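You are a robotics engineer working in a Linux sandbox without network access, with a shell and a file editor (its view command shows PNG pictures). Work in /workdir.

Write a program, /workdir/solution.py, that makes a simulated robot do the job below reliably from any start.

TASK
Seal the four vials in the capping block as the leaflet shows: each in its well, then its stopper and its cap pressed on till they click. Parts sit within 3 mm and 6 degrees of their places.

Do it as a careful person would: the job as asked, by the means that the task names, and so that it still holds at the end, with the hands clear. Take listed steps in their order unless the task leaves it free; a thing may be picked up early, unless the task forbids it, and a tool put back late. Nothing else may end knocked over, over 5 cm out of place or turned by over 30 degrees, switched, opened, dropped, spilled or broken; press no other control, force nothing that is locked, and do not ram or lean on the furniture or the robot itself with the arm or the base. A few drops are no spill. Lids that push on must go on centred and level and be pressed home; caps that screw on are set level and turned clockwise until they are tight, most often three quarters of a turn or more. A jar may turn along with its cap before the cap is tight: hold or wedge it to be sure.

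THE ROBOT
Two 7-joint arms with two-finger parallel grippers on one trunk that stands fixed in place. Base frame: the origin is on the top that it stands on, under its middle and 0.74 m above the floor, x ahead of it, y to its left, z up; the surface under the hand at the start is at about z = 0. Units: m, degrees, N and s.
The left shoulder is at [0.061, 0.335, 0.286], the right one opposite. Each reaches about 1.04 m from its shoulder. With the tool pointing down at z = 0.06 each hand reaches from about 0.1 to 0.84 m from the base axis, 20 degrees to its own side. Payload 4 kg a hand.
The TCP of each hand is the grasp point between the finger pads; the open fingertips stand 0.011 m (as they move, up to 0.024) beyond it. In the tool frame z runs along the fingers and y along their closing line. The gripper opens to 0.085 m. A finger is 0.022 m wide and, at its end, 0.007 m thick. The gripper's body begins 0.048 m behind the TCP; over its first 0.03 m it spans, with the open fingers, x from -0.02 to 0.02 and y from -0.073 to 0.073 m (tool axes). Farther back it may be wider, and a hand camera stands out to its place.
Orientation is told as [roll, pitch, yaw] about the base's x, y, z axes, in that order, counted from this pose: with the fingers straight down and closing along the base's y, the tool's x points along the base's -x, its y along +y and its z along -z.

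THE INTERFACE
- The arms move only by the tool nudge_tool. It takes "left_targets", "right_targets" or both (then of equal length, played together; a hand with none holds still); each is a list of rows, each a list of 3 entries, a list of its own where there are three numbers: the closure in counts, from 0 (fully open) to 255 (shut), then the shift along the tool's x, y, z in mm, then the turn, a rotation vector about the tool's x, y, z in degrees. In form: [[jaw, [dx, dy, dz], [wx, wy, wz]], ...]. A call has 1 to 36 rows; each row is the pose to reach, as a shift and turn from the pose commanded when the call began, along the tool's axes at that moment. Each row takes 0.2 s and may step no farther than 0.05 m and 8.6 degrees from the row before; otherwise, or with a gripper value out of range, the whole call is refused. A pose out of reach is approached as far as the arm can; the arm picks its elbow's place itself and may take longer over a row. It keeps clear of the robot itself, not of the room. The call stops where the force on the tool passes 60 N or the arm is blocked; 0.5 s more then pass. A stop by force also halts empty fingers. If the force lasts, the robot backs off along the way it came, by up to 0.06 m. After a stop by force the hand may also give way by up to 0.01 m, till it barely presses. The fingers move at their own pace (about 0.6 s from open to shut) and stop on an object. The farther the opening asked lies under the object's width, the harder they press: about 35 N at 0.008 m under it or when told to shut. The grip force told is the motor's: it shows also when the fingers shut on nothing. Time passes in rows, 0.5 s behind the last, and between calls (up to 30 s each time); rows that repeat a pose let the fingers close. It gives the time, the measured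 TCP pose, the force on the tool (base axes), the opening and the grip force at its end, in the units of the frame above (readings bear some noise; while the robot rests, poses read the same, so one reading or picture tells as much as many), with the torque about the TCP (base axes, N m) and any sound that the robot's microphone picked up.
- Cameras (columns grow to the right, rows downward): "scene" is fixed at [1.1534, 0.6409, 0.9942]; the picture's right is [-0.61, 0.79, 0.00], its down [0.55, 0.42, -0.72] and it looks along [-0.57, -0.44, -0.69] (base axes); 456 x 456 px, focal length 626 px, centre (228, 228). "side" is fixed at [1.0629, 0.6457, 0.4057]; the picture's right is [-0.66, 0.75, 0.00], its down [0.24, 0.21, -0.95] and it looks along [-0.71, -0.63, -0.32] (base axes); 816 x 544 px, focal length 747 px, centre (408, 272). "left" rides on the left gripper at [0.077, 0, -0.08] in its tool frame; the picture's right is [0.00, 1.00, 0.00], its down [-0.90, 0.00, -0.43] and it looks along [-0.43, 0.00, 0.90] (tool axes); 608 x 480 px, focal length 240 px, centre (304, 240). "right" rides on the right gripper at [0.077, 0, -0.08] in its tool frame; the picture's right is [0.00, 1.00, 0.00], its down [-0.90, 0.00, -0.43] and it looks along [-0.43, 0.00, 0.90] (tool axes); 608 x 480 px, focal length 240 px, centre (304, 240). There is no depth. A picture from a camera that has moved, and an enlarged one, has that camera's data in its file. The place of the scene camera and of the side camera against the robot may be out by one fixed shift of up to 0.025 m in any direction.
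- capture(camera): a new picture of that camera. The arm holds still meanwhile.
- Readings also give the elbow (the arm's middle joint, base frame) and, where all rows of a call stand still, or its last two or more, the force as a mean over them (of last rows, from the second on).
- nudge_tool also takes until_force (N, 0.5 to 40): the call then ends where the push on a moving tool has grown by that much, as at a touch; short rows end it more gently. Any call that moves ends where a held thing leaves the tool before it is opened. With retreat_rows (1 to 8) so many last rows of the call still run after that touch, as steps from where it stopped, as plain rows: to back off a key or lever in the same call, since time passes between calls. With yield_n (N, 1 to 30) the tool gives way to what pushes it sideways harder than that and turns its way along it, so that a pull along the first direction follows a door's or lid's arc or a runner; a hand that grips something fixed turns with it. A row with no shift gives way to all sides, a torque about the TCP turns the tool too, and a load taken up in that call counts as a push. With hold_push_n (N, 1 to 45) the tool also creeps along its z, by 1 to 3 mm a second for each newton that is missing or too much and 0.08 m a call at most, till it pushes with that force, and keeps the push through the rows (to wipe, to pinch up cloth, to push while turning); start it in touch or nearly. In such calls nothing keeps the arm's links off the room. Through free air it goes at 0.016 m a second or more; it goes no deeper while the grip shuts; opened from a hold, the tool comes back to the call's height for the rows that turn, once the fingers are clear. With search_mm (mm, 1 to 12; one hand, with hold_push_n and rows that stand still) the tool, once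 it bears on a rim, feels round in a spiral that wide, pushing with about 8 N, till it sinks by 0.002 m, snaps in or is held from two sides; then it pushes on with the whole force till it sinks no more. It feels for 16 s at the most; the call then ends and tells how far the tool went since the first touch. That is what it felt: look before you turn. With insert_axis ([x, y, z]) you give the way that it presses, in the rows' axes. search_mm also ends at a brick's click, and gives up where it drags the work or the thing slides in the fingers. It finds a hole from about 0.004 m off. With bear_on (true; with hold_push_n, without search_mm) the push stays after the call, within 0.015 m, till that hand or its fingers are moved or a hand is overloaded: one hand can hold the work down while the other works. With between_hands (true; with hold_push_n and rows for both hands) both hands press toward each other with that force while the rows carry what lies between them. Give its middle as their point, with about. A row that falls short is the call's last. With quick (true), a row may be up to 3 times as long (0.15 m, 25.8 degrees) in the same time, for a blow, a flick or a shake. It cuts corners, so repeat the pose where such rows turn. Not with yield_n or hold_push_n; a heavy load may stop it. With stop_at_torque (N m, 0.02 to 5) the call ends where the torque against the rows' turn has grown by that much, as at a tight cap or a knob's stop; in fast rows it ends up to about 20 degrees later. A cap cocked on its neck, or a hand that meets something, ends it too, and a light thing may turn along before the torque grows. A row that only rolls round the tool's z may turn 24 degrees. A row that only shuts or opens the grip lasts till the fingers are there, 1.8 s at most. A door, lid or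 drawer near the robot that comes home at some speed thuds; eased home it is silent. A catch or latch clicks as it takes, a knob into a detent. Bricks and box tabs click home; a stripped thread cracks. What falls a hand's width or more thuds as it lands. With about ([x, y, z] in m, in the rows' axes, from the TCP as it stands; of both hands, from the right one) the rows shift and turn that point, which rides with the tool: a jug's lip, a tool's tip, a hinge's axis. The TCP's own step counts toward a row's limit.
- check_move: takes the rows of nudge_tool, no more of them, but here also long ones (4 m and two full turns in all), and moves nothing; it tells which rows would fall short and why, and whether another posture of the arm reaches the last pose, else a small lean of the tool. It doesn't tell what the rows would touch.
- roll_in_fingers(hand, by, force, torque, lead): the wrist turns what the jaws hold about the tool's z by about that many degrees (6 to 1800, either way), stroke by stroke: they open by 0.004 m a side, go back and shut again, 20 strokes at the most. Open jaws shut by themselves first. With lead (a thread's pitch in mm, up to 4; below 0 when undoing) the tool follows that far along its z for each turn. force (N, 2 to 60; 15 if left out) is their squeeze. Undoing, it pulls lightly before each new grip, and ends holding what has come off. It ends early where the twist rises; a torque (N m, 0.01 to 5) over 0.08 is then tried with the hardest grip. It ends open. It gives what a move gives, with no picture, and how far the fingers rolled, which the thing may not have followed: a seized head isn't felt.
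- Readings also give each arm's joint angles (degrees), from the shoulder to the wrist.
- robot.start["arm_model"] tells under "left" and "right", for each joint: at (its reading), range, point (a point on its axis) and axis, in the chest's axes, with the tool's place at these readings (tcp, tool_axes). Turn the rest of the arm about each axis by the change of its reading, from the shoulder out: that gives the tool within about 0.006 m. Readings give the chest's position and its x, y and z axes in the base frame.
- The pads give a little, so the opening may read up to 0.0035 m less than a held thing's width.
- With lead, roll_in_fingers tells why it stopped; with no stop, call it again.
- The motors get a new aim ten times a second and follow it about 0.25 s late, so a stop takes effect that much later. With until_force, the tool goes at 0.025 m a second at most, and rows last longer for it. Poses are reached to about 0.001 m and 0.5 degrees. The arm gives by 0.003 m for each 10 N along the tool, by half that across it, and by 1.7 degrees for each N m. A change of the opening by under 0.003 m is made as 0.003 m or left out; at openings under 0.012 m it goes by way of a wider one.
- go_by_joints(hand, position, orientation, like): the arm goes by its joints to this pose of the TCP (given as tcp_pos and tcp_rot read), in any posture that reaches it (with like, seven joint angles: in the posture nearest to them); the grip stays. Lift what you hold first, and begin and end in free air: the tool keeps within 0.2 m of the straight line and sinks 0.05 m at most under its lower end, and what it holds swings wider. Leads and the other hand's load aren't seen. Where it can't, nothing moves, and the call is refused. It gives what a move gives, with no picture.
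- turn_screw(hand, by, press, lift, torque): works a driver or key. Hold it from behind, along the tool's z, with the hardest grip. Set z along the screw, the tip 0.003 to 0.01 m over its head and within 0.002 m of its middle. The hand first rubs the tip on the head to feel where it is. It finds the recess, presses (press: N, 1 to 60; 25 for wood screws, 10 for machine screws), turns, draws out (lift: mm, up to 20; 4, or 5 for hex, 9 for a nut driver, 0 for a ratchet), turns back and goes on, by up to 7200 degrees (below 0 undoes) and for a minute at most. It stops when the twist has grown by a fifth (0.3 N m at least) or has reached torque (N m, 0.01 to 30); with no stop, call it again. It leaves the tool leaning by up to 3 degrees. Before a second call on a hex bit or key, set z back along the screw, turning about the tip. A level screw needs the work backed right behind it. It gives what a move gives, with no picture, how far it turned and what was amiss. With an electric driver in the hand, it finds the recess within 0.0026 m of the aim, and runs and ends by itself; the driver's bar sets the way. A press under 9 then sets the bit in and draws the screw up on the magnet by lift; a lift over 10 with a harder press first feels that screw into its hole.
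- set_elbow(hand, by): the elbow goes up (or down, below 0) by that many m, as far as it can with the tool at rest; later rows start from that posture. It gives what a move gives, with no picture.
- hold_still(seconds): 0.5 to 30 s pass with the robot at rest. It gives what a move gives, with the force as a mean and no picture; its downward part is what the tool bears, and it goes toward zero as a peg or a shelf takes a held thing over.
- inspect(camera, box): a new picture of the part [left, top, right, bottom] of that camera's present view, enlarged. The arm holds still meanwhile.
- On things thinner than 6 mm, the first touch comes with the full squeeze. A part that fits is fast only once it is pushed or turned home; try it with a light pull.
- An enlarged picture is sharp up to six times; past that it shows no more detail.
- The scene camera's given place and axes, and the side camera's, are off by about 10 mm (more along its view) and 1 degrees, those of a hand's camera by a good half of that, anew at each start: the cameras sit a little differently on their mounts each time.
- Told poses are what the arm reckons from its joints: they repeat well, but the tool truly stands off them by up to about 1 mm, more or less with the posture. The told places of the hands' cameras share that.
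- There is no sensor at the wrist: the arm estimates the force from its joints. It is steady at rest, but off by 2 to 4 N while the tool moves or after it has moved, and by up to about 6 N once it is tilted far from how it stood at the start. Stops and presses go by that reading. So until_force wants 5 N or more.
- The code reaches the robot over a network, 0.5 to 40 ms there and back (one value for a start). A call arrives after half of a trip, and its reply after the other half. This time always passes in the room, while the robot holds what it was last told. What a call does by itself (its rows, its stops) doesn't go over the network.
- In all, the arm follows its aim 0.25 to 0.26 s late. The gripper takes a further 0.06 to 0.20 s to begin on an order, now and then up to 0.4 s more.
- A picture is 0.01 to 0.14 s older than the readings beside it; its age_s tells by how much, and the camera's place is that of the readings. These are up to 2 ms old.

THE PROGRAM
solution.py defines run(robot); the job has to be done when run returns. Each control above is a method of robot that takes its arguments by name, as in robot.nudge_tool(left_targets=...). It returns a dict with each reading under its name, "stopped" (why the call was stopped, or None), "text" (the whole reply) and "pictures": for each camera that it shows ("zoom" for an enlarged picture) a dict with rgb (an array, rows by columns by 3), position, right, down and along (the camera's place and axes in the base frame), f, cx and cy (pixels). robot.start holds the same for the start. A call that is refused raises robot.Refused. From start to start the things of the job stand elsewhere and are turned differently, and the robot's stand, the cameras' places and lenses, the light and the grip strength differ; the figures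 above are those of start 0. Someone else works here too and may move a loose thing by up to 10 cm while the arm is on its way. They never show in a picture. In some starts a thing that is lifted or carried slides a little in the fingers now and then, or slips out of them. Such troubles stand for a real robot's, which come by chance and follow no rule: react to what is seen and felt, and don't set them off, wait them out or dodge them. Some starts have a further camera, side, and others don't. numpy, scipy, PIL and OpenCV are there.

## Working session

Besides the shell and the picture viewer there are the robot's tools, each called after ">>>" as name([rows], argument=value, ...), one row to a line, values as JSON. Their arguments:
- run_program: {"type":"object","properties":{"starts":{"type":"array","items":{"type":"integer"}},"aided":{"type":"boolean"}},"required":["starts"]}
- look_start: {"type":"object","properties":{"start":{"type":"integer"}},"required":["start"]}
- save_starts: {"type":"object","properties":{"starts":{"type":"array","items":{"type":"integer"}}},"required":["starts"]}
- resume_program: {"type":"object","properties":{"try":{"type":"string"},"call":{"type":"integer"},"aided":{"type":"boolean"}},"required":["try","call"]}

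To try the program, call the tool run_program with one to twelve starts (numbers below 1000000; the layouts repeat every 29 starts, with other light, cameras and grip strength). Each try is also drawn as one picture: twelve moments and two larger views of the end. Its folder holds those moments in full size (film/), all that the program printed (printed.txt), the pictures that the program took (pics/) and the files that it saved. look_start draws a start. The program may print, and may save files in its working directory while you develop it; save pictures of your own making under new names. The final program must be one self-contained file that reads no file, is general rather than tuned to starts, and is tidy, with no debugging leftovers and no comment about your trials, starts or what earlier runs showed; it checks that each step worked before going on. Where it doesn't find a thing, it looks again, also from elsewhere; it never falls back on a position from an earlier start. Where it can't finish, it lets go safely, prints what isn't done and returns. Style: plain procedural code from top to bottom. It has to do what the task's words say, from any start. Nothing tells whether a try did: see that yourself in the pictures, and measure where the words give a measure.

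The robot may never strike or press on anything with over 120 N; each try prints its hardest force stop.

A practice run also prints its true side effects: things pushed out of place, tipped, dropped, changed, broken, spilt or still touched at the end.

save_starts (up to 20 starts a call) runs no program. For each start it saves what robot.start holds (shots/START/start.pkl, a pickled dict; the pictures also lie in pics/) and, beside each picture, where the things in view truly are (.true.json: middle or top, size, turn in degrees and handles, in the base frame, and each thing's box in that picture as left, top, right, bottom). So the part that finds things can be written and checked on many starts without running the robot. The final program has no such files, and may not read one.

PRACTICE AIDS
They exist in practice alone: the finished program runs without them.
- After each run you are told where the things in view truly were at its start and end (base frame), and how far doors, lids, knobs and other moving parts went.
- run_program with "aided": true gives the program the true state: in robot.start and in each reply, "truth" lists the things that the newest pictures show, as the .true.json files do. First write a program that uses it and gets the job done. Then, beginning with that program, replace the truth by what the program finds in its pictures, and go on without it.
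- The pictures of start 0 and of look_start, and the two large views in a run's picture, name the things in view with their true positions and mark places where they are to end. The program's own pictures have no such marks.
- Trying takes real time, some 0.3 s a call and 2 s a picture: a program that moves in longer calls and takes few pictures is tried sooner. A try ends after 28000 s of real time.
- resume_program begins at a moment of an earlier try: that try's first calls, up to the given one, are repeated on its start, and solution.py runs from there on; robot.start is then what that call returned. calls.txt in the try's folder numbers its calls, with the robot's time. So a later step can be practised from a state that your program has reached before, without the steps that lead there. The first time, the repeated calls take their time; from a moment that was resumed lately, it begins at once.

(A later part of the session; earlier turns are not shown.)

```bash
cd /workdir && ls && cat build.sh && cat src/a_head.py src/a2.py
```

```text
an.py
build.sh
camvar.py
cands.pkl
dev.py
ds.py
exp1.py
geo0.py
kin0.py
lay.py
lg.sh
lib0.py
m1.py
mont.py
mounts.pkl
mounts7.pkl
mrun.py
p1.py
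p2.py
p3.py
p4.py
p5.py
p6.py
p7.py
p8.py
p9.py
pics
pm.py
pv.py
runs
sh.sh
shots
sol_aided_old.py
solution.py
src
start0
summ.py
t1.py
t10.py
t2.py
t3.py
t4.py
t5.py
t6.py
t7.py
t8.py
t9.py
v
#!/bin/bash
cd /workdir
cat src/a_head.py src/a2.py src/b_plan.py src/c_move.py src/d_see.py src/e_job.py > v/full.py
if [ "$1" = final ]; then grep -v -E "^\s*log\(" v/full.py > solution.py; else cat v/full.py src/y_log.py > solution.py; fi
python3 -c "import ast;ast.parse(open('solution.py').read())" && wc -l solution.py
"""Seal four vials in the capping block: first the vials, then the stoppers, then the caps."""
import itertools

import cv2
import numpy as np
from scipy import ndimage
from scipy.optimize import least_squares
from scipy.spatial import ConvexHull
from scipy.spatial.transform import Rotation

# ---------------------------------------------------------------- the job (metres, degrees, newtons)

PARTS = {
    'clear vial': dict(role='vial', ring='blue', radius=0.0245, height=0.088, hold=0.060),
    'amber vial': dict(role='vial', ring='red', radius=0.0210, height=0.070, hold=0.052),
    'orange stopper': dict(role='stopper', ring='blue', radius=0.0155, height=0.012, hold=0.0060),
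    'black stopper': dict(role='stopper', ring='red', radius=0.0135, height=0.012, hold=0.0060),
    'blue cap': dict(role='cap', ring='blue', radius=0.0180, height=0.014, hold=0.0035),
    'red cap': dict(role='cap', ring='red', radius=0.0160, height=0.014, hold=0.0035),
}
ROLES = ('vial', 'stopper', 'cap')
WELLS = ((-0.102, 'blue'), (-0.034, 'red'), (0.034, 'red'), (0.102, 'blue'))
RINGS = {'blue': (0.0272, 0.0312), 'red': (0.0237, 0.0277)}
MOUTH_Z = {'blue': 0.094, 'red': 0.076}
BLOCK_HALF = np.array([0.14, 0.038])
BLOCK_TOP, WELL_FLOOR = 0.026, 0.006

# ---------------------------------------------------------------- the robot

HANDS = ('left', 'right')
SIDE = {'left': -1, 'right': 1}
BASE = {'left': np.array([0.06, 0.33]), 'right': np.array([0.06, -0.33])}
SHOULDER_Z, UPPER_ARM, FOREARM, WRIST_TO_TCP = 0.2858, 0.4208, 0.3143, 0.3095
JOINT_LOW = np.array([-165, -6, 14, -80, -100, -166])
JOINT_HIGH = np.array([165, 110, 142, 80, 110, 166])
TOOL_DOWN = np.diag([-1.0, 1.0, -1.0])
UP = np.array([0.0, 0.0, 1.0])
HIGH_Z = 0.35
TILTS = (0, 12, -12, 24, -24, 33, -33)
CAMERA_PLACE = np.array([0.077, 0.0, -0.080])
LOOK_OFFSET = np.array([0.010, 0.0, 0.080])
MOUNT_PLAY = np.array([0.007, 0.007, 0.012, 0.012, 0.012, 0.012, 0.006])

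FIRST_STOP = (22, 0.31)
OTHER_STOPS = ((-45, 0.33), (-100, 0.30), (62, 0.30), (-150, 0.30), (20, 0.55))

state = {}


class Stuck(Exception):
    """The job cannot go on."""


# ---------------------------------------------------------------- how things look
# trait: the mix of log colours in which a thing stands out; on, off: circles (radius, z) on it and beside it;
# least: the share of such a circle that has to stand out; edges: circles (radius, z, half) where its outline
# is sharp; red, hue, shade, mottle: the bounds of its colour.

BLUE, RED, PALE = np.array([-1, 0, 1]), np.array([1, -0.5, -0.5]), np.ones(3) / 3
ALL, NEAR, FAR = 0, 1, -1
ANY = (-np.inf, np.inf)
LOOKS = {
    'clear vial': dict(trait=PALE / 0.3, on=(0.0133, 0.088), off=((0.0195, 0.088), (0.007, 0.088)), hollow=True,
                       edges=((0.016, 0.088, ALL), (0.0108, 0.088, ALL)),
                       least=0.62, red=(-0.2, 0.2), hue=ANY, shade=(0.25, 1.0), mottle=0.15),
    'amber vial': dict(trait=RED / 0.3, on=(0.015, 0.048), off=((0.027, 0.060), (0.027, 0.002)),
                       edges=((0.01375, 0.070, ALL), (0.009, 0.070, ALL), (0.0208, 0.045, FAR)),
                       least=0.86, red=(0.18, 0.72), hue=(0.05, 0.38), shade=(-1.1, -0.15), mottle=0.6),
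    'orange stopper': dict(trait=RED / 0.5, on=(0.0115, 0.012), off=((0.0195, 0.012), (0.0195, 0.005)),
                           edges=((0.0151, 0.012, FAR), (0.0151, 0.008, NEAR)),
                           least=0.86, red=(0.5, 1.3), hue=(0.2, 0.42), shade=(-0.35, 0.3), mottle=0.12),
    'black stopper': dict(trait=-PALE / 0.25, on=(0.0100, 0.012), off=((0.0170, 0.012), (0.0170, 0.005)),
                          edges=((0.0131, 0.012, FAR), (0.0131, 0.008, NEAR)),
                          least=0.86, red=(-0.17, 0.17), hue=ANY, shade=(-0.95, -0.3), mottle=0.1),
    'blue cap': dict(trait=BLUE / 0.5, on=(0.014, 0.014), off=((0.022, 0.014), (0.022, 0)),
                     edges=((0.0173, 0.014, FAR), (0.0173, 0, NEAR)),
                     least=0.86, red=(-1.2, -0.25), hue=ANY, shade=(-0.45, 0.4), mottle=0.15),
    'red cap': dict(trait=RED / 0.5, on=(0.012, 0.014), off=((0.020, 0.014), (0.020, 0)),
                    edges=((0.0152, 0.014, FAR), (0.0152, 0, NEAR)),
                    least=0.86, red=(0.3, 1.6), hue=(-0.15, 0.15), shade=(-0.55, 0.4), mottle=0.15),
    'blue ring': dict(trait=BLUE / 0.3, on=(0.0292, 0.026), off=((0.0345, 0.026), (0.023, 0.026)), hollow=True,
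                      edges=((0.0274, 0.026, ALL), (0.0313, 0.026, ALL)),
                      least=0.35, red=ANY, hue=ANY, shade=ANY, mottle=1),
    'red ring': dict(trait=RED / 0.3, on=(0.0257, 0.026), off=((0.031, 0.026), (0.020, 0.026)), hollow=True,
                     edges=((0.0240, 0.026, ALL), (0.0277, 0.026, ALL)),
                     least=0.35, red=ANY, hue=ANY, shade=ANY, mottle=1),
}
RING_KINDS = ('blue ring', 'red ring')
```

```bash
cd /workdir && cat src/b_plan.py
```

```text
# ---------------------------------------------------------------- kinematics
# A pose is [x, y, z, yaw, tilt]. The tilt is about the closing line, so the pads stay upright.

def turn_z(degrees):
    a = np.radians(np.asarray(degrees, float))
    c, s, o = np.cos(a), np.sin(a), np.zeros_like(a)
    return np.stack([c, -s, o, s, c, o, o, o, o + 1], -1).reshape(a.shape + (3, 3))


def turn_y(degrees):
    a = np.radians(np.asarray(degrees, float))
    c, s, o = np.cos(a), np.sin(a), np.zeros_like(a)
    return np.stack([c, o, s, o, o + 1, o, -s, o, c], -1).reshape(a.shape + (3, 3))


def axes_of(pose):
    return turn_z(pose[..., 3]) @ turn_y(pose[..., 4]) @ TOOL_DOWN


def wrap(degrees):
    return (degrees + 180) % 360 - 180


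def raised(pose, by):
    return pose + np.array([0, 0, by, 0, 0])


def posture(hand, pose):
    """Joints (all but the upper arm's twist), elbow and wrist of the arm with its elbow straight up."""
    axes = axes_of(pose)
    shoulder = np.r_[BASE[hand], SHOULDER_Z]
    wrist = pose[..., :3] - WRIST_TO_TCP * axes[..., 2]
    d = wrist - shoulder
    swing = np.degrees(np.arctan2(d[..., 1], d[..., 0]))
    out, span = np.hypot(d[..., 0], d[..., 1]), np.linalg.norm(d, axis=-1)
    bend = np.degrees(np.arccos(np.clip(
        (span ** 2 - UPPER_ARM ** 2 - FOREARM ** 2) / (2 * UPPER_ARM * FOREARM), -1, 1)))
    lean = np.degrees(np.arctan2(out, d[..., 2]) - np.arccos(np.clip(
        (span ** 2 + UPPER_ARM ** 2 - FOREARM ** 2) / (2 * UPPER_ARM * span), -1, 1)))
    m = turn_y(-lean - bend) @ turn_z(-swing) @ axes @ turn_z(180)
    sign = np.where(m[..., 0, 2] < 0, -1, 1)
    twist = np.degrees(np.arctan2(sign * m[..., 1, 2], sign * m[..., 0, 2]))
    pitch = sign * np.degrees(np.arccos(np.clip(m[..., 2, 2], -1, 1)))
    roll = np.degrees(np.arctan2(sign * m[..., 2, 1], -sign * m[..., 2, 0]))
    elbow = shoulder + UPPER_ARM * (turn_z(swing) @ turn_y(lean))[..., 2]
    return np.stack([swing, lean, bend, twist, pitch, roll], -1), elbow, wrist


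def to_polar(hand, pose):
    """[swing, wrist's distance from the base, TCP's height, yaw counted from the arm, tilt]"""
    d = posture(hand, pose)[2][:2] - BASE[hand]
    swing = np.degrees(np.arctan2(d[1], d[0]))
    return np.array([swing, np.hypot(*d), pose[2], wrap(pose[3] - swing - 180), pose[4]])


def from_polar(hand, polar):
    swing, out, z, yaw, tilt = np.moveaxis(np.asarray(polar, float), -1, 0)
    yaw = yaw + swing + 180
    back = WRIST_TO_TCP * np.sin(np.radians(tilt))
    x = BASE[hand][0] + out * np.cos(np.radians(swing)) - back * np.cos(np.radians(yaw))
    y = BASE[hand][1] + out * np.sin(np.radians(swing)) - back * np.sin(np.radians(yaw))
    return np.stack([x, y, z, yaw, tilt], -1)


def parking(hand):
    return from_polar(hand, [-50 * SIDE[hand], 0.40, 0.44, 0, 0])


def other(hand):
    return 'left' if hand == 'right' else 'right'


def fingertip(opening):
    """How far the fingertips stand beyond the TCP."""
    return np.sqrt(0.057 ** 2 - (opening / 2 - 0.0059) ** 2) - 0.0327


# ---------------------------------------------------------------- clearance

def hand_balls(opening):
    """The gripper, its camera and the wrist as balls [x, y, z, radius] in the tool's frame."""
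    half, tip = 500 * opening, 1000 * fingertip(opening)
    finger = [(6, half + 4, tip - 5, 5), (-6, half + 4, tip - 5, 5), (4, half + 7, tip - 18, 8),
              (-4, half + 7, tip - 18, 8), (0, half + 8, tip - 34, 12), (0, half + 14, tip - 52, 17),
              (0, half / 2 + 33, -48, 17), (0, 52, -68, 17), (0, 25, -72, 22)]
    body = [(0, 0, z, 40) for z in (-90, -125, -160, -200, -240)] + [(0, 0, -280, 48), (0, 0, -310, 54)]
    camera = [(83, 0, -98, 18), (58, 0, -105, 16), (-38, 0, -92, 18), (-38, 0, -112, 18),
              (60, -25, -155, 22), (60, 0, -155, 22), (60, 25, -155, 22)]
    return np.array(finger + [(x, -y, z, r) for x, y, z, r in finger] + body + camera) / 1000


def arm_balls(hand, poses, opening):
    """Centres and radii of balls that cover the hand, and of those that cover the arm's two long links."""
    balls = hand_balls(opening)
    gripper = poses[:, None, :3] + np.einsum('nij,kj->nki', axes_of(poses), balls[:, :3])
    _, elbow, wrist = posture(hand, poses)
    shoulder = np.r_[BASE[hand], SHOULDER_Z]
    links = [shoulder + t * (elbow - shoulder) for t in np.linspace(0, 1, 6)]
    links += [elbow + t * (wrist - elbow) for t in (0.2, 0.4, 0.6, 0.8)]
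    return gripper, balls[:, 3], np.stack(links, 1), np.array([0.06] + [0.052] * 4 + [0.065] + [0.05] * 4)


def gap_to_post(points, centre, radius, top):
    aside = np.hypot(points[..., 0] - centre[0], points[..., 1] - centre[1]) - radius
    above = points[..., 2] - top
    return np.hypot(np.maximum(aside, 0), np.maximum(above, 0)) + np.minimum(np.maximum(aside, above), 0)


def gap_to_box(points, centre, half):
    d = np.abs(points - centre) - half
    return np.linalg.norm(np.maximum(d, 0), axis=-1) + np.minimum(d.max(-1), 0)


def gap_to_rod(points, a, b, radius):
    t = np.clip((points - a) @ (b - a) / ((b - a) @ (b - a)), 0, 1)
    return np.linalg.norm(points - a - t[..., None] * (b - a), axis=-1) - radius


def gap_to_mast(points):
    return np.minimum.reduce([gap_to_post(points, (0, 0), 0.05, 0.05),
                              gap_to_box(points, np.array([-0.023, 0, 0.078]), np.array([0.091, 0.03, 0.025])),
                              gap_to_rod(points, 0.1 * UP, np.array([-0.12, 0, 0.8]), 0.022)])


def gap_to_base(points, hand):
    return np.minimum.reduce([gap_to_post(points, BASE[hand], 0.046, 0.2),
                              gap_to_rod(points, np.r_[BASE[hand], 0.22], np.r_[BASE[hand], SHOULDER_Z], 0.055),
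                              gap_to_box(points, np.r_[BASE[hand] - [0.03, 0], 0.04], np.array([0.024, 0.022, 0.055]))])


def gap_to_arm(points, hand, pose):
    _, elbow, wrist = posture(hand, pose)
    shoulder, axes = np.r_[BASE[hand], SHOULDER_Z], axes_of(pose)
    return np.minimum.reduce([
        gap_to_base(points, hand), gap_to_rod(points, shoulder, elbow, 0.056), gap_to_rod(points, elbow, wrist, 0.06),
        gap_to_rod(points, wrist, pose[:3] - 0.04 * axes[:, 2], 0.068),
        gap_to_rod(points, pose[:3] + axes @ [0.06, 0, -0.16], pose[:3] + axes @ [0.07, 0, -0.1], 0.05)])


def gap_to_block(points):
    x, y, yaw = state['block']
    return gap_to_box((points - [x, y, 0]) @ turn_z(yaw), np.zeros(3), np.r_[BLOCK_HALF, BLOCK_TOP])


def well_place(index):
    x, y, yaw = state['block']
    return np.array([x, y]) + WELLS[index][0] * turn_z(yaw)[:2, 0]


def posts(skip=None):
    """What stands on the bench and in the wells, as (centre, radius, top), but for what stands at skip."""
    found = [(p['at'], PARTS[p['kind']]['radius'], PARTS[p['kind']]['height']) for p in state['parts']]
    for index, (_, ring) in enumerate(WELLS):
        if state['done'][index]:
            found.append((well_place(index), RINGS[ring][0] - 0.0027, MOUTH_Z[ring] - 0.014))
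            found.append((well_place(index), 0.018, MOUTH_Z[ring] + 0.008))
    return [p for p in found if skip is None or np.hypot(*(p[0] - skip)) > 0.012]


def outside_work_area(points):
    """How far points lie outside the outline of everything that belongs to the job."""
    edges = state['area']
    return (points[..., :2] @ edges[:, :2].T + edges[:, 2]).max(-1)


def survey_poses(hand, poses, opening, skip=None, load=None, idle=None):
    """For each pose: spare joint range, room to the robot, room to things, reach into unknown ground."""
    joints = posture(hand, poses)[0]
    spare = np.minimum(joints - JOINT_LOW, JOINT_HIGH - joints).min(-1)
    points, radii, links, link_radii = arm_balls(hand, poses, opening)
    if load is not None:
        part = PARTS[load['kind']]
        foot = poses[:, :3] + axes_of(poses) @ load['foot']
        heights = np.linspace(0.005, part['height'] - 0.005, 4)
        points = np.concatenate([points, foot[:, None] + heights[:, None] * UP], 1)
        radii = np.r_[radii, [part['radius']] * 4]
    idle = state['pose'][other(hand)] if idle is None else idle
    everything, all_radii = np.concatenate([points, links], 1), np.r_[radii, link_radii]
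    body = np.minimum(gap_to_mast(everything), gap_to_arm(everything, other(hand), idle) - 0.006) - all_radii
    own = gap_to_base(points, hand) - radii
    body = np.minimum(body.min(1), own.min(1))
    things, unknown = np.full(len(poses), 1.0), np.zeros(len(poses))
    if state['block'] is not None:
        gaps = [gap_to_block(points)] + [gap_to_post(points, *p) for p in posts(skip)]
        things = (np.minimum.reduce(gaps) - radii).min(1)
        # Beyond the work area anything may stand, such as a leaflet that leans back from it.
        beyond = 0.87 * (outside_work_area(points) - 0.04) - 0.5 * points[..., 2]
        unknown = np.maximum(np.minimum(beyond, 0.28 - points[..., 2]) + radii, 0).max(1)
    return spare, body, things, unknown


def risk(spare, body, things, unknown, least=0.003):
    """A cost for poses that grows as their margins shrink, and is infinite where one is used up."""
    cost = (np.maximum(1 - spare / 8, 0) + 4 * np.maximum(1 - body / 0.04, 0) ** 2
            + 5 * np.maximum(1 - things / (least + 0.013), 0) ** 2 + 30 * unknown)
    return np.where((spare < 0) | (body < 0.008) | (things < least), np.inf, cost)


# ---------------------------------------------------------------- routes

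def line(a, b, count):
    return a + np.linspace(0, 1, count)[:, None] * (b - a)


def route_shape(hand, start, goal, height, near, far, timing):
    """Up, round the base at a distance between near and far, and down; timing says when the hand turns."""
    a, b = to_polar(hand, start), to_polar(hand, goal)
    s = np.linspace(0, 1, 21)
    middle = line(a, b, len(s))
    share = min(abs(b[0] - a[0]), 175) / 180
    chord = a[1] * b[1] * np.sinc(share) / (a[1] * s * np.sinc(s * share) + b[1] * (1 - s) * np.sinc((1 - s) * share))
    middle[:, 1], middle[:, 2] = np.clip(chord, near, far), np.maximum(middle[:, 2], height)
    middle[:, 3:] = a[3:] + np.clip((s - timing[0]) / (timing[1] - timing[0]), 0, 1)[:, None] * (b - a)[3:]
    over_a, over_b = np.r_[a[:2], middle[0, 2], a[3:]], np.r_[b[:2], middle[-1, 2], b[3:]]
    polar = np.concatenate([line(a, over_a, 4), line(over_a, middle[0], 6)[1:-1], middle,
                            line(middle[-1], over_b, 6)[1:-1], line(over_b, b, 4)])
    in_reach = SHOULDER_Z + np.sqrt(np.maximum(0.726 ** 2 - polar[:, 1] ** 2, 0))
    polar[1:-1, 2] = np.minimum(polar[:, 2], in_reach - WRIST_TO_TCP * np.cos(np.radians(polar[:, 4])))[1:-1]
    return from_polar(hand, polar)


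def routes(hand, start, goal, opening, load=None, idle=None):
    """Clear routes between two poses, the best first, as (cost, poses)."""
    heights = (0.15, 0.19, 0.25, HIGH_Z + (0.03 if load else 0))
    bounds = ((0.24, 1), (0.30, 1), (0.37, 1), (0.24, 0.26), (0.3, 0.36), (0.20, 0.21))
    timings = ((0, 1), (0.55, 1), (0, 0.45))
    ends = survey_poses(hand, np.array([start, goal]), opening, load=load, idle=idle)
    found = []
    for height, (near, far), timing in itertools.product(heights, bounds, timings):
        poses = route_shape(hand, start, goal, height, near, far, timing)
        steps = np.abs(np.diff(posture(hand, poses)[0], axis=0))
        if steps.max() > 45:
            continue
        spare, body, things, unknown = survey_poses(hand, poses, opening, load=load, idle=idle)
        # A route is not blamed for the tightness of its own ends.
        danger = risk(spare - min(ends[0].min() - 1, 0), body - min(ends[1].min() - 0.012, 0),
                      things - min(ends[2].min() - 0.013, 0), np.maximum(unknown - ends[3].max(), 0) * 4, 0.01).max()
        if np.isfinite(danger):
            cost = danger + steps.max(1).sum() / 300 + height * (4 if load else 1)
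            found.append((cost, poses))
            if danger < 0.25 and len(found) >= 3:
                break
    return sorted(found, key=lambda r: r[0])


# ---------------------------------------------------------------- grasps

def foot_in_hand(kind, tilt):
    """Where the middle of a part's foot lies in the tool's frame when it is held as planned."""
    part, t = PARTS[kind], np.radians(tilt)
    down = np.array([-np.sin(t), 0, np.cos(t)])
    if part['role'] == 'vial':
        return part['hold'] * down
    aside = 0.008 * np.sin(t)
    above = max(part['hold'], 0.0025 + (0.011 - abs(aside)) * abs(np.sin(t)))
    return np.array([-aside, 0, fingertip(2 * part['radius'])]) + above * down


def pose_with(point, offset, yaw, tilt):
    """The pose that brings a point given in the tool's frame to a point in the room."""
    angles = np.stack(np.broadcast_arrays(0.0, 0.0, 0.0, yaw, tilt), -1)
    angles[..., :3] = point - axes_of(angles) @ offset
    return angles


def stations(kind, at, rest, top, yaw, tilt):
    """The poses for taking or setting down a part that rests at a height: look, above and down."""
    part = PARTS[kind]
    down = pose_with(np.r_[at, rest], foot_in_hand(kind, tilt), yaw, tilt)
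    lift = max(top - rest, 0) + 0.012 if top < rest + part['height'] - 0.001 else top + 0.034 - down[..., 2].max()
    look = pose_with(np.r_[at, top], LOOK_OFFSET, yaw, tilt)
    look[..., 2] = np.maximum(look[..., 2], down[..., 2] + lift + 0.005)
    return look, raised(down, lift), down


def approaches(hand, kind, at, rest, top, tilt, margin):
    """The cost of each yaw for working at a place, as (cost, yaw), the best first."""
    yaws = np.arange(-180, 180, 7.5)
    look, above, down = stations(kind, at, rest, top, yaws, tilt)
    poses = np.concatenate([look, above, (above + down) / 2, down])
    cost = risk(*survey_poses(hand, poses, open_for(kind, margin), skip=at, idle=parking(other(hand))))
    cost = cost.reshape(4, -1).max(0)
    joints = posture(hand, poses)[0].reshape(4, len(yaws), 6)
    cost += (np.abs(joints[..., 3]).max(0) / 70) ** 2 + np.ptp(joints, axis=0).max(-1) / 60
    cost[np.ptp(joints, axis=0).max(-1) > 70] = np.inf
    return [(cost[k], yaws[k]) for k in np.argsort(cost) if np.isfinite(cost[k])]


def seat_of(kind):
    """The height of a part's foot in its place, and of the rim that it has to enter."""
    part = PARTS[kind]
    if part['role'] == 'vial':
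        return WELL_FLOOR, BLOCK_TOP
    mouth = MOUTH_Z[part['ring']]
    return (mouth - 0.007, mouth) if part['role'] == 'stopper' else (mouth - 0.006, mouth + 0.004)


def open_for(kind, margin):
    return 2 * (PARTS[kind]['radius'] + margin)


def failures(at, hand, tilt):
    """How often a transfer from this place has gone wrong with this hand and tilt."""
    return sum(np.hypot(*(at - where)) < 0.01 and how == (hand, tilt) for where, how in state['failures'])


def transfers(part, target, well=None):
    """Ways to take a part from the bench and set it down in a well or on the bench, the best first."""
    kind, found = part['kind'], []
    on_bench = (0, PARTS[kind]['height'])
    seat = on_bench if well is None else seat_of(kind)
    for tilt, hand in itertools.product(TILTS if well is None else TILTS[:5], HANDS):
        leaning = ((tilt / 24) ** 2 + abs(tilt) / 30) * (0.5 if well is None else 1)
        if found and leaning > min(t['cost'] for t in found) + 0.5:
            break
        takes = approaches(hand, kind, part['at'], *on_bench, tilt, 0.008)
        puts = takes and approaches(hand, kind, target, *seat, tilt, 0.005)
        if not puts:
            continue
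        rolls = [posture(hand, stations(kind, at, 0, 0.03, np.array([y for _, y in ways]), tilt)[0])[0][:, 5]
                 for at, ways in ((part['at'], takes), (target, puts))]
        now = posture(hand, state['pose'][hand])[0][5]
        cost = (np.array(takes)[:, :1] + np.array(puts)[:, 0] + leaning
                + (np.abs(rolls[0] - now)[:, None] + np.abs(rolls[0][:, None] - rolls[1])) / 400
                + 0.5 * (hand != state['active']) + 1.5 * failures(part['at'], hand, tilt))
        for _ in range(5):
            i, j = np.unravel_index(cost.argmin(), cost.shape)
            if np.isfinite(cost[i, j]):
                found.append(dict(cost=cost[i, j], part=part, target=target, well=well, seat=seat,
                                  hand=hand, tilt=tilt, take=takes[i][1], put=puts[j][1]))
                cost[np.ix_(np.abs(rolls[0] - rolls[0][i]) < 25, np.abs(rolls[1] - rolls[1][j]) < 25)] = np.inf
    return sorted(found, key=lambda t: t['cost'])


def stage_of(kind):
    return ROLES.index(PARTS[kind]['role'])


def deliveries(part):
    """Ways to bring a part straight to a well that waits for it, the best first."""
    wells = [index for index, (_, ring) in enumerate(WELLS)
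             if ring == PARTS[part['kind']]['ring'] and state['done'][index] == stage_of(part['kind'])]
    return sorted((t for well in wells for t in transfers(part, well_place(well), well)), key=lambda t: t['cost'])


def cost_in_its_turn(part, at):
    """What it would cost to deliver a part from a place once its turn has come and the block is full."""
    stage, now = stage_of(part['kind']), dict(parts=state['parts'], done=state['done'], active=state['active'])
    moved = dict(part, at=at)
    state.update(parts=[p for p in now['parts'] if p is not part and stage_of(p['kind']) > stage], active=None)
    costs = []
    for well, (_, ring) in enumerate(WELLS):
        if ring == PARTS[part['kind']]['ring'] and now['done'][well] <= stage:
            state['done'] = [stage if index == well else stage + 1 for index in range(4)]
            costs.append(min([t['cost'] for t in transfers(moved, well_place(well), well)], default=np.inf))
    state.update(now)
    return max(costs)


def free_spots(kind):
    """Places in the work area where the bench was seen bare and nothing stands near, the nearest to the block first."""
    grid = np.mgrid[-0.1:0.8:0.04, -0.8:0.8:0.04, 0:1].reshape(3, -1).T
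    room = np.minimum.reduce([gap_to_block(grid) - 0.07, gap_to_mast(grid) - 0.09, -0.01 - outside_work_area(grid),
                              *(gap_to_base(grid, hand) - 0.08 for hand in HANDS),
                              *(gap_to_post(grid, *p) - 0.035 - PARTS[kind]['radius'] for p in posts())])
    patch = np.concatenate([radius * spokes(12) for radius in (0.008, 0.02, 0.032, 0.044)])
    bare = [at[:2] for at in grid[room > 0]
            if sum(in_sight(view, at + patch).all() and np.ptp(sample(view, at + patch) @ PALE) < 0.35
                   for view in state['overview']) >= 2]
    return sorted(bare, key=lambda at: np.hypot(*(at - state['block'][:2])))


def relays(part):
    """Ways to move a part to a free spot from which it can be delivered, the best first."""
    found, tried = [], []
    for at in free_spots(part['kind']):
        if all(np.hypot(*(at - before)) > 0.07 for before in tried):
            tried.append(at)
            ways = transfers(part, at)
            onward = cost_in_its_turn(part, at) if ways else np.inf
            found += [dict(t, cost=t['cost'] + onward) for t in ways if np.isfinite(onward)]
    return sorted(found, key=lambda t: t['cost'])


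def carries(plan):
    """The stations of a transfer, and the clear routes between them."""
    part, kind, now = plan['part'], plan['part']['kind'], state['parts']
    take = stations(kind, part['at'], 0, PARTS[kind]['height'], plan['take'], plan['tilt'])
    put = stations(kind, plan['target'], *plan['seat'], plan['put'], plan['tilt'])
    state['parts'] = [p for p in now if p is not part]
    ways = routes(plan['hand'], take[1], put[0], open_for(kind, 0), dict(kind=kind, foot=foot_in_hand(kind, plan['tilt'])),
                  parking(other(plan['hand'])))
    state['parts'] = now
    return take, put, [way for _, way in ways]
```

```bash
cd /workdir && cat src/c_move.py src/d_see.py
```

```text
# ---------------------------------------------------------------- moving

def tool(hand):
    """The measured place and axes of a hand's TCP."""
    reading = state['reading']
    turn = Rotation.from_euler('xyz', reading[hand + '_tcp_rot'], degrees=True).as_matrix()
    return np.array(reading[hand + '_tcp_pos']), turn @ TOOL_DOWN


def width(hand):
    return state['reading'][hand + '_grip_width']


def adopt_measured_pose(hand):
    place, axes = tool(hand)
    upright = axes @ TOOL_DOWN
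    yaw = np.degrees(np.arctan2(-upright[0, 1], upright[1, 1]))
    tilt = np.degrees(np.arctan2(-upright[2, 0], upright[2, 2]))
    state['aim'][hand], state['pose'][hand] = (place, axes), np.r_[place, yaw, tilt]


def miss(hand, pose):
    """By how many metres and degrees a hand is off a pose."""
    place, axes = tool(hand)
    return np.linalg.norm(place - pose[:3]), np.degrees(Rotation.from_matrix(axes.T @ axes_of(pose)).magnitude())


def rows_for(hand, poses):
    place, axes = state['aim'][hand]
    jaw = int(round(255 * (1 - state['opening'][hand] / 0.085)))
    shifts = 1000 * (poses[:, :3] - place) @ axes
    turns = Rotation.from_matrix(axes.T @ axes_of(poses)).as_rotvec(degrees=True)
    for k in range(1, len(turns)):
        if np.linalg.norm(turns[k] - turns[k - 1]) > 180:
            turns[k] *= 1 - 360 / np.linalg.norm(turns[k])
    return [[jaw, shift.tolist(), turn.tolist()] for shift, turn in zip(shifts, turns)]


def paced(hand, poses, step=0.04):
    """A path cut into rows that are short enough for the tool and for each joint."""
    poses = poses.copy()
    poses[:, 3] = np.unwrap(poses[:, 3], period=360)
    d = np.diff(poses, axis=0)
    effort = np.maximum.reduce([np.linalg.norm(d[:, :3], axis=1) / step, np.hypot(d[:, 3], d[:, 4]) / 8,
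                                np.abs(wrap(np.diff(posture(hand, poses)[0], axis=0))).max(1) / 10])
    total = np.r_[0, np.cumsum(effort + 1e-9)]
    marks = np.linspace(0, total[-1], int(np.ceil(total[-1])) + 1)[1:]
    return np.stack([np.interp(marks, total, column) for column in poses.T], 1)


def send(robot, hand, poses, **options):
    """One call through the poses. Tells whether it ran to its end."""
    reply = robot.nudge_tool(**{hand + '_targets': rows_for(hand, poses)}, **options)
    state['reading'] = reply
    state['clicks'] += 'snap' in str(reply.get('heard'))
    goal, goal_axes = poses[-1], axes_of(poses[-1])
    place, axes = tool(hand)
    off, turned = miss(hand, goal)
    whole = not reply['stopped'] and off < 0.008 and turned < 3
    log('send', hand, goal, len(poses), options, reply)
    if whole:
        # Rows count from the commanded pose, which is not told: keep its estimate near what is measured.
        trust = 0 if options else 0.4
        turn = Rotation.from_rotvec(trust * Rotation.from_matrix(axes @ goal_axes.T).as_rotvec()).as_matrix()
        state['aim'][hand], state['pose'][hand] = (goal[:3] + trust * (place - goal[:3]), turn @ goal_axes), goal
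    elif options and turned < 3:
        state['aim'][hand], state['pose'][hand] = (place, goal_axes), np.r_[place, goal[3:]]
    else:
        adopt_measured_pose(hand)
    return whole


def follow(robot, hand, poses, step=0.04, **options):
    rows = paced(hand, poses, step)
    return all(send(robot, hand, part, **options) for part in np.array_split(rows, int(np.ceil(len(rows) / 21))))


def shift_to(robot, hand, pose, step=0.04, **options):
    start = state['pose'][hand].copy()
    start[3] = pose[3] + wrap(start[3] - pose[3])
    return follow(robot, hand, line(start, pose, 8), step, **options)


def set_fingers(robot, hand, opening):
    state['opening'][hand] = opening
    send(robot, hand, state['pose'][hand][None])


def controller_accepts(robot, hand, poses):
    rows = paced(hand, poses)
    rows = rows[np.unique(np.linspace(0, len(rows) - 1, 30).round().astype(int))]
    text = robot.check_move(**{hand + '_targets': rows_for(hand, rows)})['text']
    log('check', hand, text)
    return 'fall short' not in text


def keep_elbow_up(robot, hand):
    planned = posture(hand, state['pose'][hand])[1]
    if np.linalg.norm(planned - state['reading'][hand + '_elbow']) > 0.09:
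        state['reading'] = robot.set_elbow(hand=hand, by=0.2)
        log('elbow', hand, planned, state['reading'])


def joints_off(hand, pose):
    """The seven joint angles that the plans assume for an untilted pose, and how far the arm's are from them."""
    swing, lean, bend, _, pitch, roll = posture(hand, pose)[0]
    joints = np.array([SIDE[hand] * swing, lean, 0, bend, 0, pitch, -SIDE[hand] * roll])
    return joints, np.abs(joints - state['reading'][hand + '_joint angles'])


def untwist(robot, hand):
    """If the arm has got into another posture than the plans assume, bring it back. Tells whether it moved."""
    pose = state['pose'][hand]
    log('joints', hand, np.array(state['reading'][hand + '_joint angles']), joints_off(hand, pose)[0])
    if joints_off(hand, pose)[1][[0, 1, 2, 6]].max() < 50:
        return False
    shift_to(robot, hand, raised(pose, max(HIGH_Z + 0.04 - pose[2], 0.001)))
    if state['pose'][hand][2] > HIGH_Z:
        goal = from_polar(hand, [0, 0.33, HIGH_Z + 0.04, np.clip(to_polar(hand, pose)[3], -120, 120), 0])
        try:
            state['reading'] = robot.go_by_joints(hand=hand, position=goal[:3].tolist(),
                                                  orientation=[0, 0, float(wrap(goal[3]))],
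                                                  like=joints_off(hand, goal)[0].tolist())
        except robot.Refused as refusal:
            print('The %s arm keeps its posture: %s' % (hand, refusal))
        adopt_measured_pose(hand)
        log('untwisted', hand, state['reading']['time_s'], np.array(state['reading'][hand + '_joint angles']))
    return True


def travel(robot, hand, goal, opening=None, onward=()):
    """Go to a pose by the best clear route on which the onward poses stay in reach. Tells whether it arrived."""
    if opening is not None:
        state['opening'][hand] = opening
    for _ in range(3):
        room = max(state['opening'][hand], width(hand))
        ways = routes(hand, state['pose'][hand], goal, room, state['load'][hand])[:4]
        way = next((w for _, w in ways if controller_accepts(robot, hand, np.array([*w, *onward]))), None)
        if way is None and not (ways and untwist(robot, hand)):
            return False
        arrived = way is not None and follow(robot, hand, way)
        if state['load'][hand] and not holds(hand):
            return False
        keep_elbow_up(robot, hand)
        if arrived:
            return True
    return False


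def take_turn(robot, hand):
    """Park the other arm, so that this one has the bench to itself."""
    idle = other(hand)
    if miss(idle, parking(idle))[0] > 0.02 and not travel(robot, idle, parking(idle), 0):
        raise Stuck('the %s arm found no way to its parking place' % idle)
    state['active'] = hand



# ---------------------------------------------------------------- seeing

def snapshot(robot, hand):
    """A new view from a hand's camera. Its place is taken from the TCP's, so that eye and hand share one frame."""
    picture, (place, axes) = robot.capture(camera=hand)['pictures'][hand], tool(hand)
    log('shot', hand, picture)
    rgb = cv2.GaussianBlur(picture['rgb'].astype(np.float32), (0, 0), 0.6)
    return dict(hand=hand, colours=np.log(rgb + 12), place=place + axes @ CAMERA_PLACE, f=picture['f'],
                axes=np.stack([picture[axis] for axis in ('right', 'down', 'along')], 1).astype(float),
                centre=np.array([picture['cx'], picture['cy']]) - 0.5)


def camera(view):
    """The place, axes and focal length of a view's camera, corrected for how it sits on its mount."""
    mount = state['mount'][view['hand']]
    return (view['place'] + view['axes'] @ mount[:3], view['axes'] @ cv2.Rodrigues(mount[3:6])[0],
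            view['f'] * (1 + mount[6]))


def project(view, points):
    place, axes, f = camera(view)
    d = (points - place) @ axes
    return view['centre'] + f * d[..., :2] / np.maximum(d[..., 2:], 0.01)


def on_level(view, pixel, z):
    """Where the ray through a pixel meets a level plane."""
    place, axes, f = camera(view)
    ray = axes @ np.r_[(pixel - view['centre']) / f, 1]
    return place[:2] + ray[:2] * (z - place[2]) / ray[2]


def in_sight(view, points):
    """Whether points lie in the picture, and not in the wedge that the gripper fills."""
    u, v = np.moveaxis((project(view, points) - view['centre']) / view['centre'], -1, 0)
    return (np.abs(u) < 0.97) & (v > -0.96) & (v < 0.17 + 0.55 * np.abs(u))


def sample(view, points):
    """The log colours that are seen at points in the room."""
    pixels = project(view, points).reshape(-1, 2).T[::-1]
    channels = [ndimage.map_coordinates(view['colours'][..., k], pixels, order=1, mode='nearest') for k in range(3)]
    return np.stack(channels, -1).reshape(points.shape)


def spokes(count):
    return turn_z((np.arange(count) + 0.5) * 360 / count)[..., 0]


def outline(view, circles, centre, count=48):
    """Points and outward normals of the edges that a round thing shows to a view."""
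    points, normals = [], []
    for radius, z, half in circles:
        ring = centre + radius * spokes(count) + z * UP
        shown = np.sign(np.sum((camera(view)[0] - ring) * spokes(count), 1)) != -half
        points.append(ring[shown])
        normals.append(spokes(count)[shown])
    return np.concatenate(points), np.concatenate(normals)


def edge_strength(view, points, normals):
    """How strongly the colour changes across each point of an outline, from 0 to 1."""
    across = 0.7 * normals * np.linalg.norm(points - view['place'], axis=-1, keepdims=True) / view['f']
    change = np.linalg.norm(sample(view, points + across) - sample(view, points - across), axis=-1)
    return change / (change + 0.3)


def best_shift(view, points, normals, reach, ways=np.eye(3)[:2]):
    """The shift along two ways that lays an outline best on the edges in a view, and how well it then lies."""
    shift, step = np.zeros(3), min(reach / 3, 0.6 * np.linalg.norm(points[0] - view['place']) / view['f'])
    for _ in range(3):
        ticks = np.arange(-np.ceil(reach / step), np.ceil(reach / step) + 1) * step
        shifts = shift + np.stack(np.meshgrid(ticks, ticks), -1).reshape(-1, 2) @ ways
        fit = edge_strength(view, points + shifts[:, None], normals).mean(1)
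        shift, reach, step = shifts[fit.argmax()], step, step / 3
    return shift, fit.max()


def pinpoint(view, kind, at, reach, rest=0.0):
    """The exact [x, y] of a thing that stands at the height rest near a place, and how well its edges fit."""
    shift, fit = best_shift(view, *outline(view, LOOKS[kind]['edges'], np.r_[at, rest]), reach)
    return at + shift[:2], fit


def round_patches(view, look):
    """The places on the bench where a view shows a round patch of a look's size and trait."""
    place, axes, f = camera(view)
    cell, size = max(place[2], 0.2) / 220, 640
    corner = place[:2] + 0.25 * place[2] * axes[:2, 2] / np.hypot(*axes[:2, 2]) - size * cell / 2
    lens = np.array([[f, 0, view['centre'][0]], [0, f, view['centre'][1]], [0, 0, 1]])
    trait, pad = view['colours'] @ look['trait'].astype(np.float32), int(0.04 / cell) + 1
    rings = []
    for radius, z in (look['on'], *look['off']):
        plane = np.stack([[0, cell, 0], [cell, 0, 0], np.r_[corner, z] - place], 1)
        plan = cv2.warpPerspective(trait, lens @ axes.T @ plane, (size, size), borderMode=cv2.BORDER_REPLICATE,
                                   flags=cv2.INTER_LINEAR | cv2.WARP_INVERSE_MAP)
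        offsets = np.rint(radius * spokes(16)[:, :2] / cell).astype(int) + pad
        rings.append([plan[i:size - 2 * pad + i, j:size - 2 * pad + j] for i, j in offsets])
    beside = np.maximum if look.get('hollow') else np.minimum
    score = sum(np.clip(on - beside(a, b), 0, 1) for on, a, b in zip(*rings)) / 16
    score = cv2.GaussianBlur(score, (0, 0), 0.0015 / cell)
    peaks = np.argwhere((score > look['least']) & (score == ndimage.maximum_filter(score, int(0.03 / cell))))
    return corner + (peaks + pad) * cell


def has_colours(view, kind, at, rest=0.0):
    """Whether what stands at a place is coloured as a kind of thing, against a plain ground."""
    look, centre = LOOKS[kind], np.r_[at, rest]
    radius, z = look['on']
    on = sample(view, centre + z * UP + (radius if look.get('hollow') else radius - 0.002) * spokes(16))
    wide = max(circle[0] for circle in look['edges']) + 0.012
    around = np.median(sample(view, outline(view, ((wide, 0, NEAR), (wide, z, FAR)), centre, 24)[0]), 0)
    colour = np.median(on[np.argsort(on @ look['trait'])[5:]], 0)
    r, g, b = np.exp(colour)
    found = dict(red=colour @ RED, hue=(g - b) / max(r - b, 1), shade=(colour - around) @ PALE)
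    return (all(look[name][0] < value < look[name][1] for name, value in found.items())
            and np.std(on @ PALE) < look['mottle'] and abs(around @ BLUE) < 0.25 and around @ PALE > 3.9)


def spot(view, kinds):
    """Sightings of things of these kinds that stand on the bench."""
    sightings = []
    for kind in kinds:
        z, found = LOOKS[kind]['edges'][0][1], []
        for at in round_patches(view, LOOKS[kind]):
            if in_sight(view, np.r_[at, z]) and has_colours(view, kind, at):
                at, fit = pinpoint(view, kind, at, 0.012 if kind == 'amber vial' else 0.005)
                if fit > 0.42 and has_colours(view, kind, at) and all(np.hypot(*(at - a)) > 0.02 for a in found):
                    found.append(at)
                    blur = 0.0003 + 0.002 * np.sum((np.r_[at, z] - view['place']) ** 2) / (view['place'][2] - z)
                    sightings.append(dict(view=view, kind=kind, z=z, pixel=project(view, np.r_[at, z]), blur=blur))
    return sightings


def places_of(sightings):
    """Where each sighting puts its thing, and their weighted mean."""
    places = np.array([on_level(s['view'], s['pixel'], s['z']) for s in sightings])
    return places, np.average(places, 0, [s['blur'] ** -2 for s in sightings])


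def gather(sightings, tolerance):
    """Sightings grouped by the thing that they show, the best attested first."""
    groups = []
    for sighting in sorted(sightings, key=lambda s: s['blur']):
        at = places_of([sighting])[1]
        fitting = [g for g in groups if g['kind'] == sighting['kind'] and np.hypot(*(g['at'] - at)) < tolerance
                   and all(s['view'] is not sighting['view'] for s in g['seen'])]
        if not fitting:
            groups.append(dict(kind=sighting['kind'], at=at, seen=[]))
        group = min(fitting or groups[-1:], key=lambda g: np.hypot(*(g['at'] - at)))
        group['seen'].append(sighting)
        group['at'] = places_of(group['seen'])[1]
    return sorted(groups, key=lambda g: -sum(s['blur'] ** -0.5 for s in g['seen']))


def block_among(groups):
    """The [x, y, yaw] of the block that fits the rings best, and which group is which well's ring."""
    rings, best = [g for g in groups if g['kind'].endswith('ring')], (None, {})
    for a, b in itertools.permutations(rings, 2):
        along = (b['at'] - a['at']) / max(np.hypot(*(b['at'] - a['at'])), 1e-6)
        for offset, _ in WELLS[:2]:
            centre = a['at'] - offset * along
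            wells = {index: g for index, (x, ring) in enumerate(WELLS) for g in rings[::-1]
                     if g['kind'] == ring + ' ring' and np.hypot(*(centre + x * along - g['at'])) < 0.012}
            if len(wells) > 1 and sum(len(g['seen']) for g in wells.values()) > sum(len(g['seen']) for g in best[1].values()):
                along, centre = np.polyfit([WELLS[index][0] for index in wells], [g['at'] for g in wells.values()], 1)
                best = np.r_[centre, np.degrees(np.arctan2(along[1], along[0]))], wells
                along = along / np.hypot(*along)
    return best


def calibrate(hands, sightings, tolerances):
    """Find how the cameras of these hands sit, so that their views agree and the wells lie their pitch apart."""
    for tolerance in tolerances:
        groups = gather([s for s in sightings if s['view']['hand'] in hands], tolerance)
        wells = block_among(groups)[1]

        def misfit(mounts):
            state['mount'].update(zip(hands, mounts.reshape(-1, 7) * MOUNT_PLAY))
            errors = [mounts]
            for group in groups:
                places, group['at'] = places_of(group['seen'])
                errors += [(place - group['at']) / s['blur'] * 2 for place, s in zip(places, group['seen'])]
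            errors += [[(np.hypot(*(wells[i]['at'] - wells[j]['at'])) - abs(WELLS[i][0] - WELLS[j][0])) / 0.0003]
                       for i, j in itertools.combinations(wells, 2)]
            return np.concatenate(errors)

        start = np.concatenate([state['mount'][hand] / MOUNT_PLAY for hand in hands])
        misfit(least_squares(misfit, start, loss='soft_l1', max_nfev=25).x)
```

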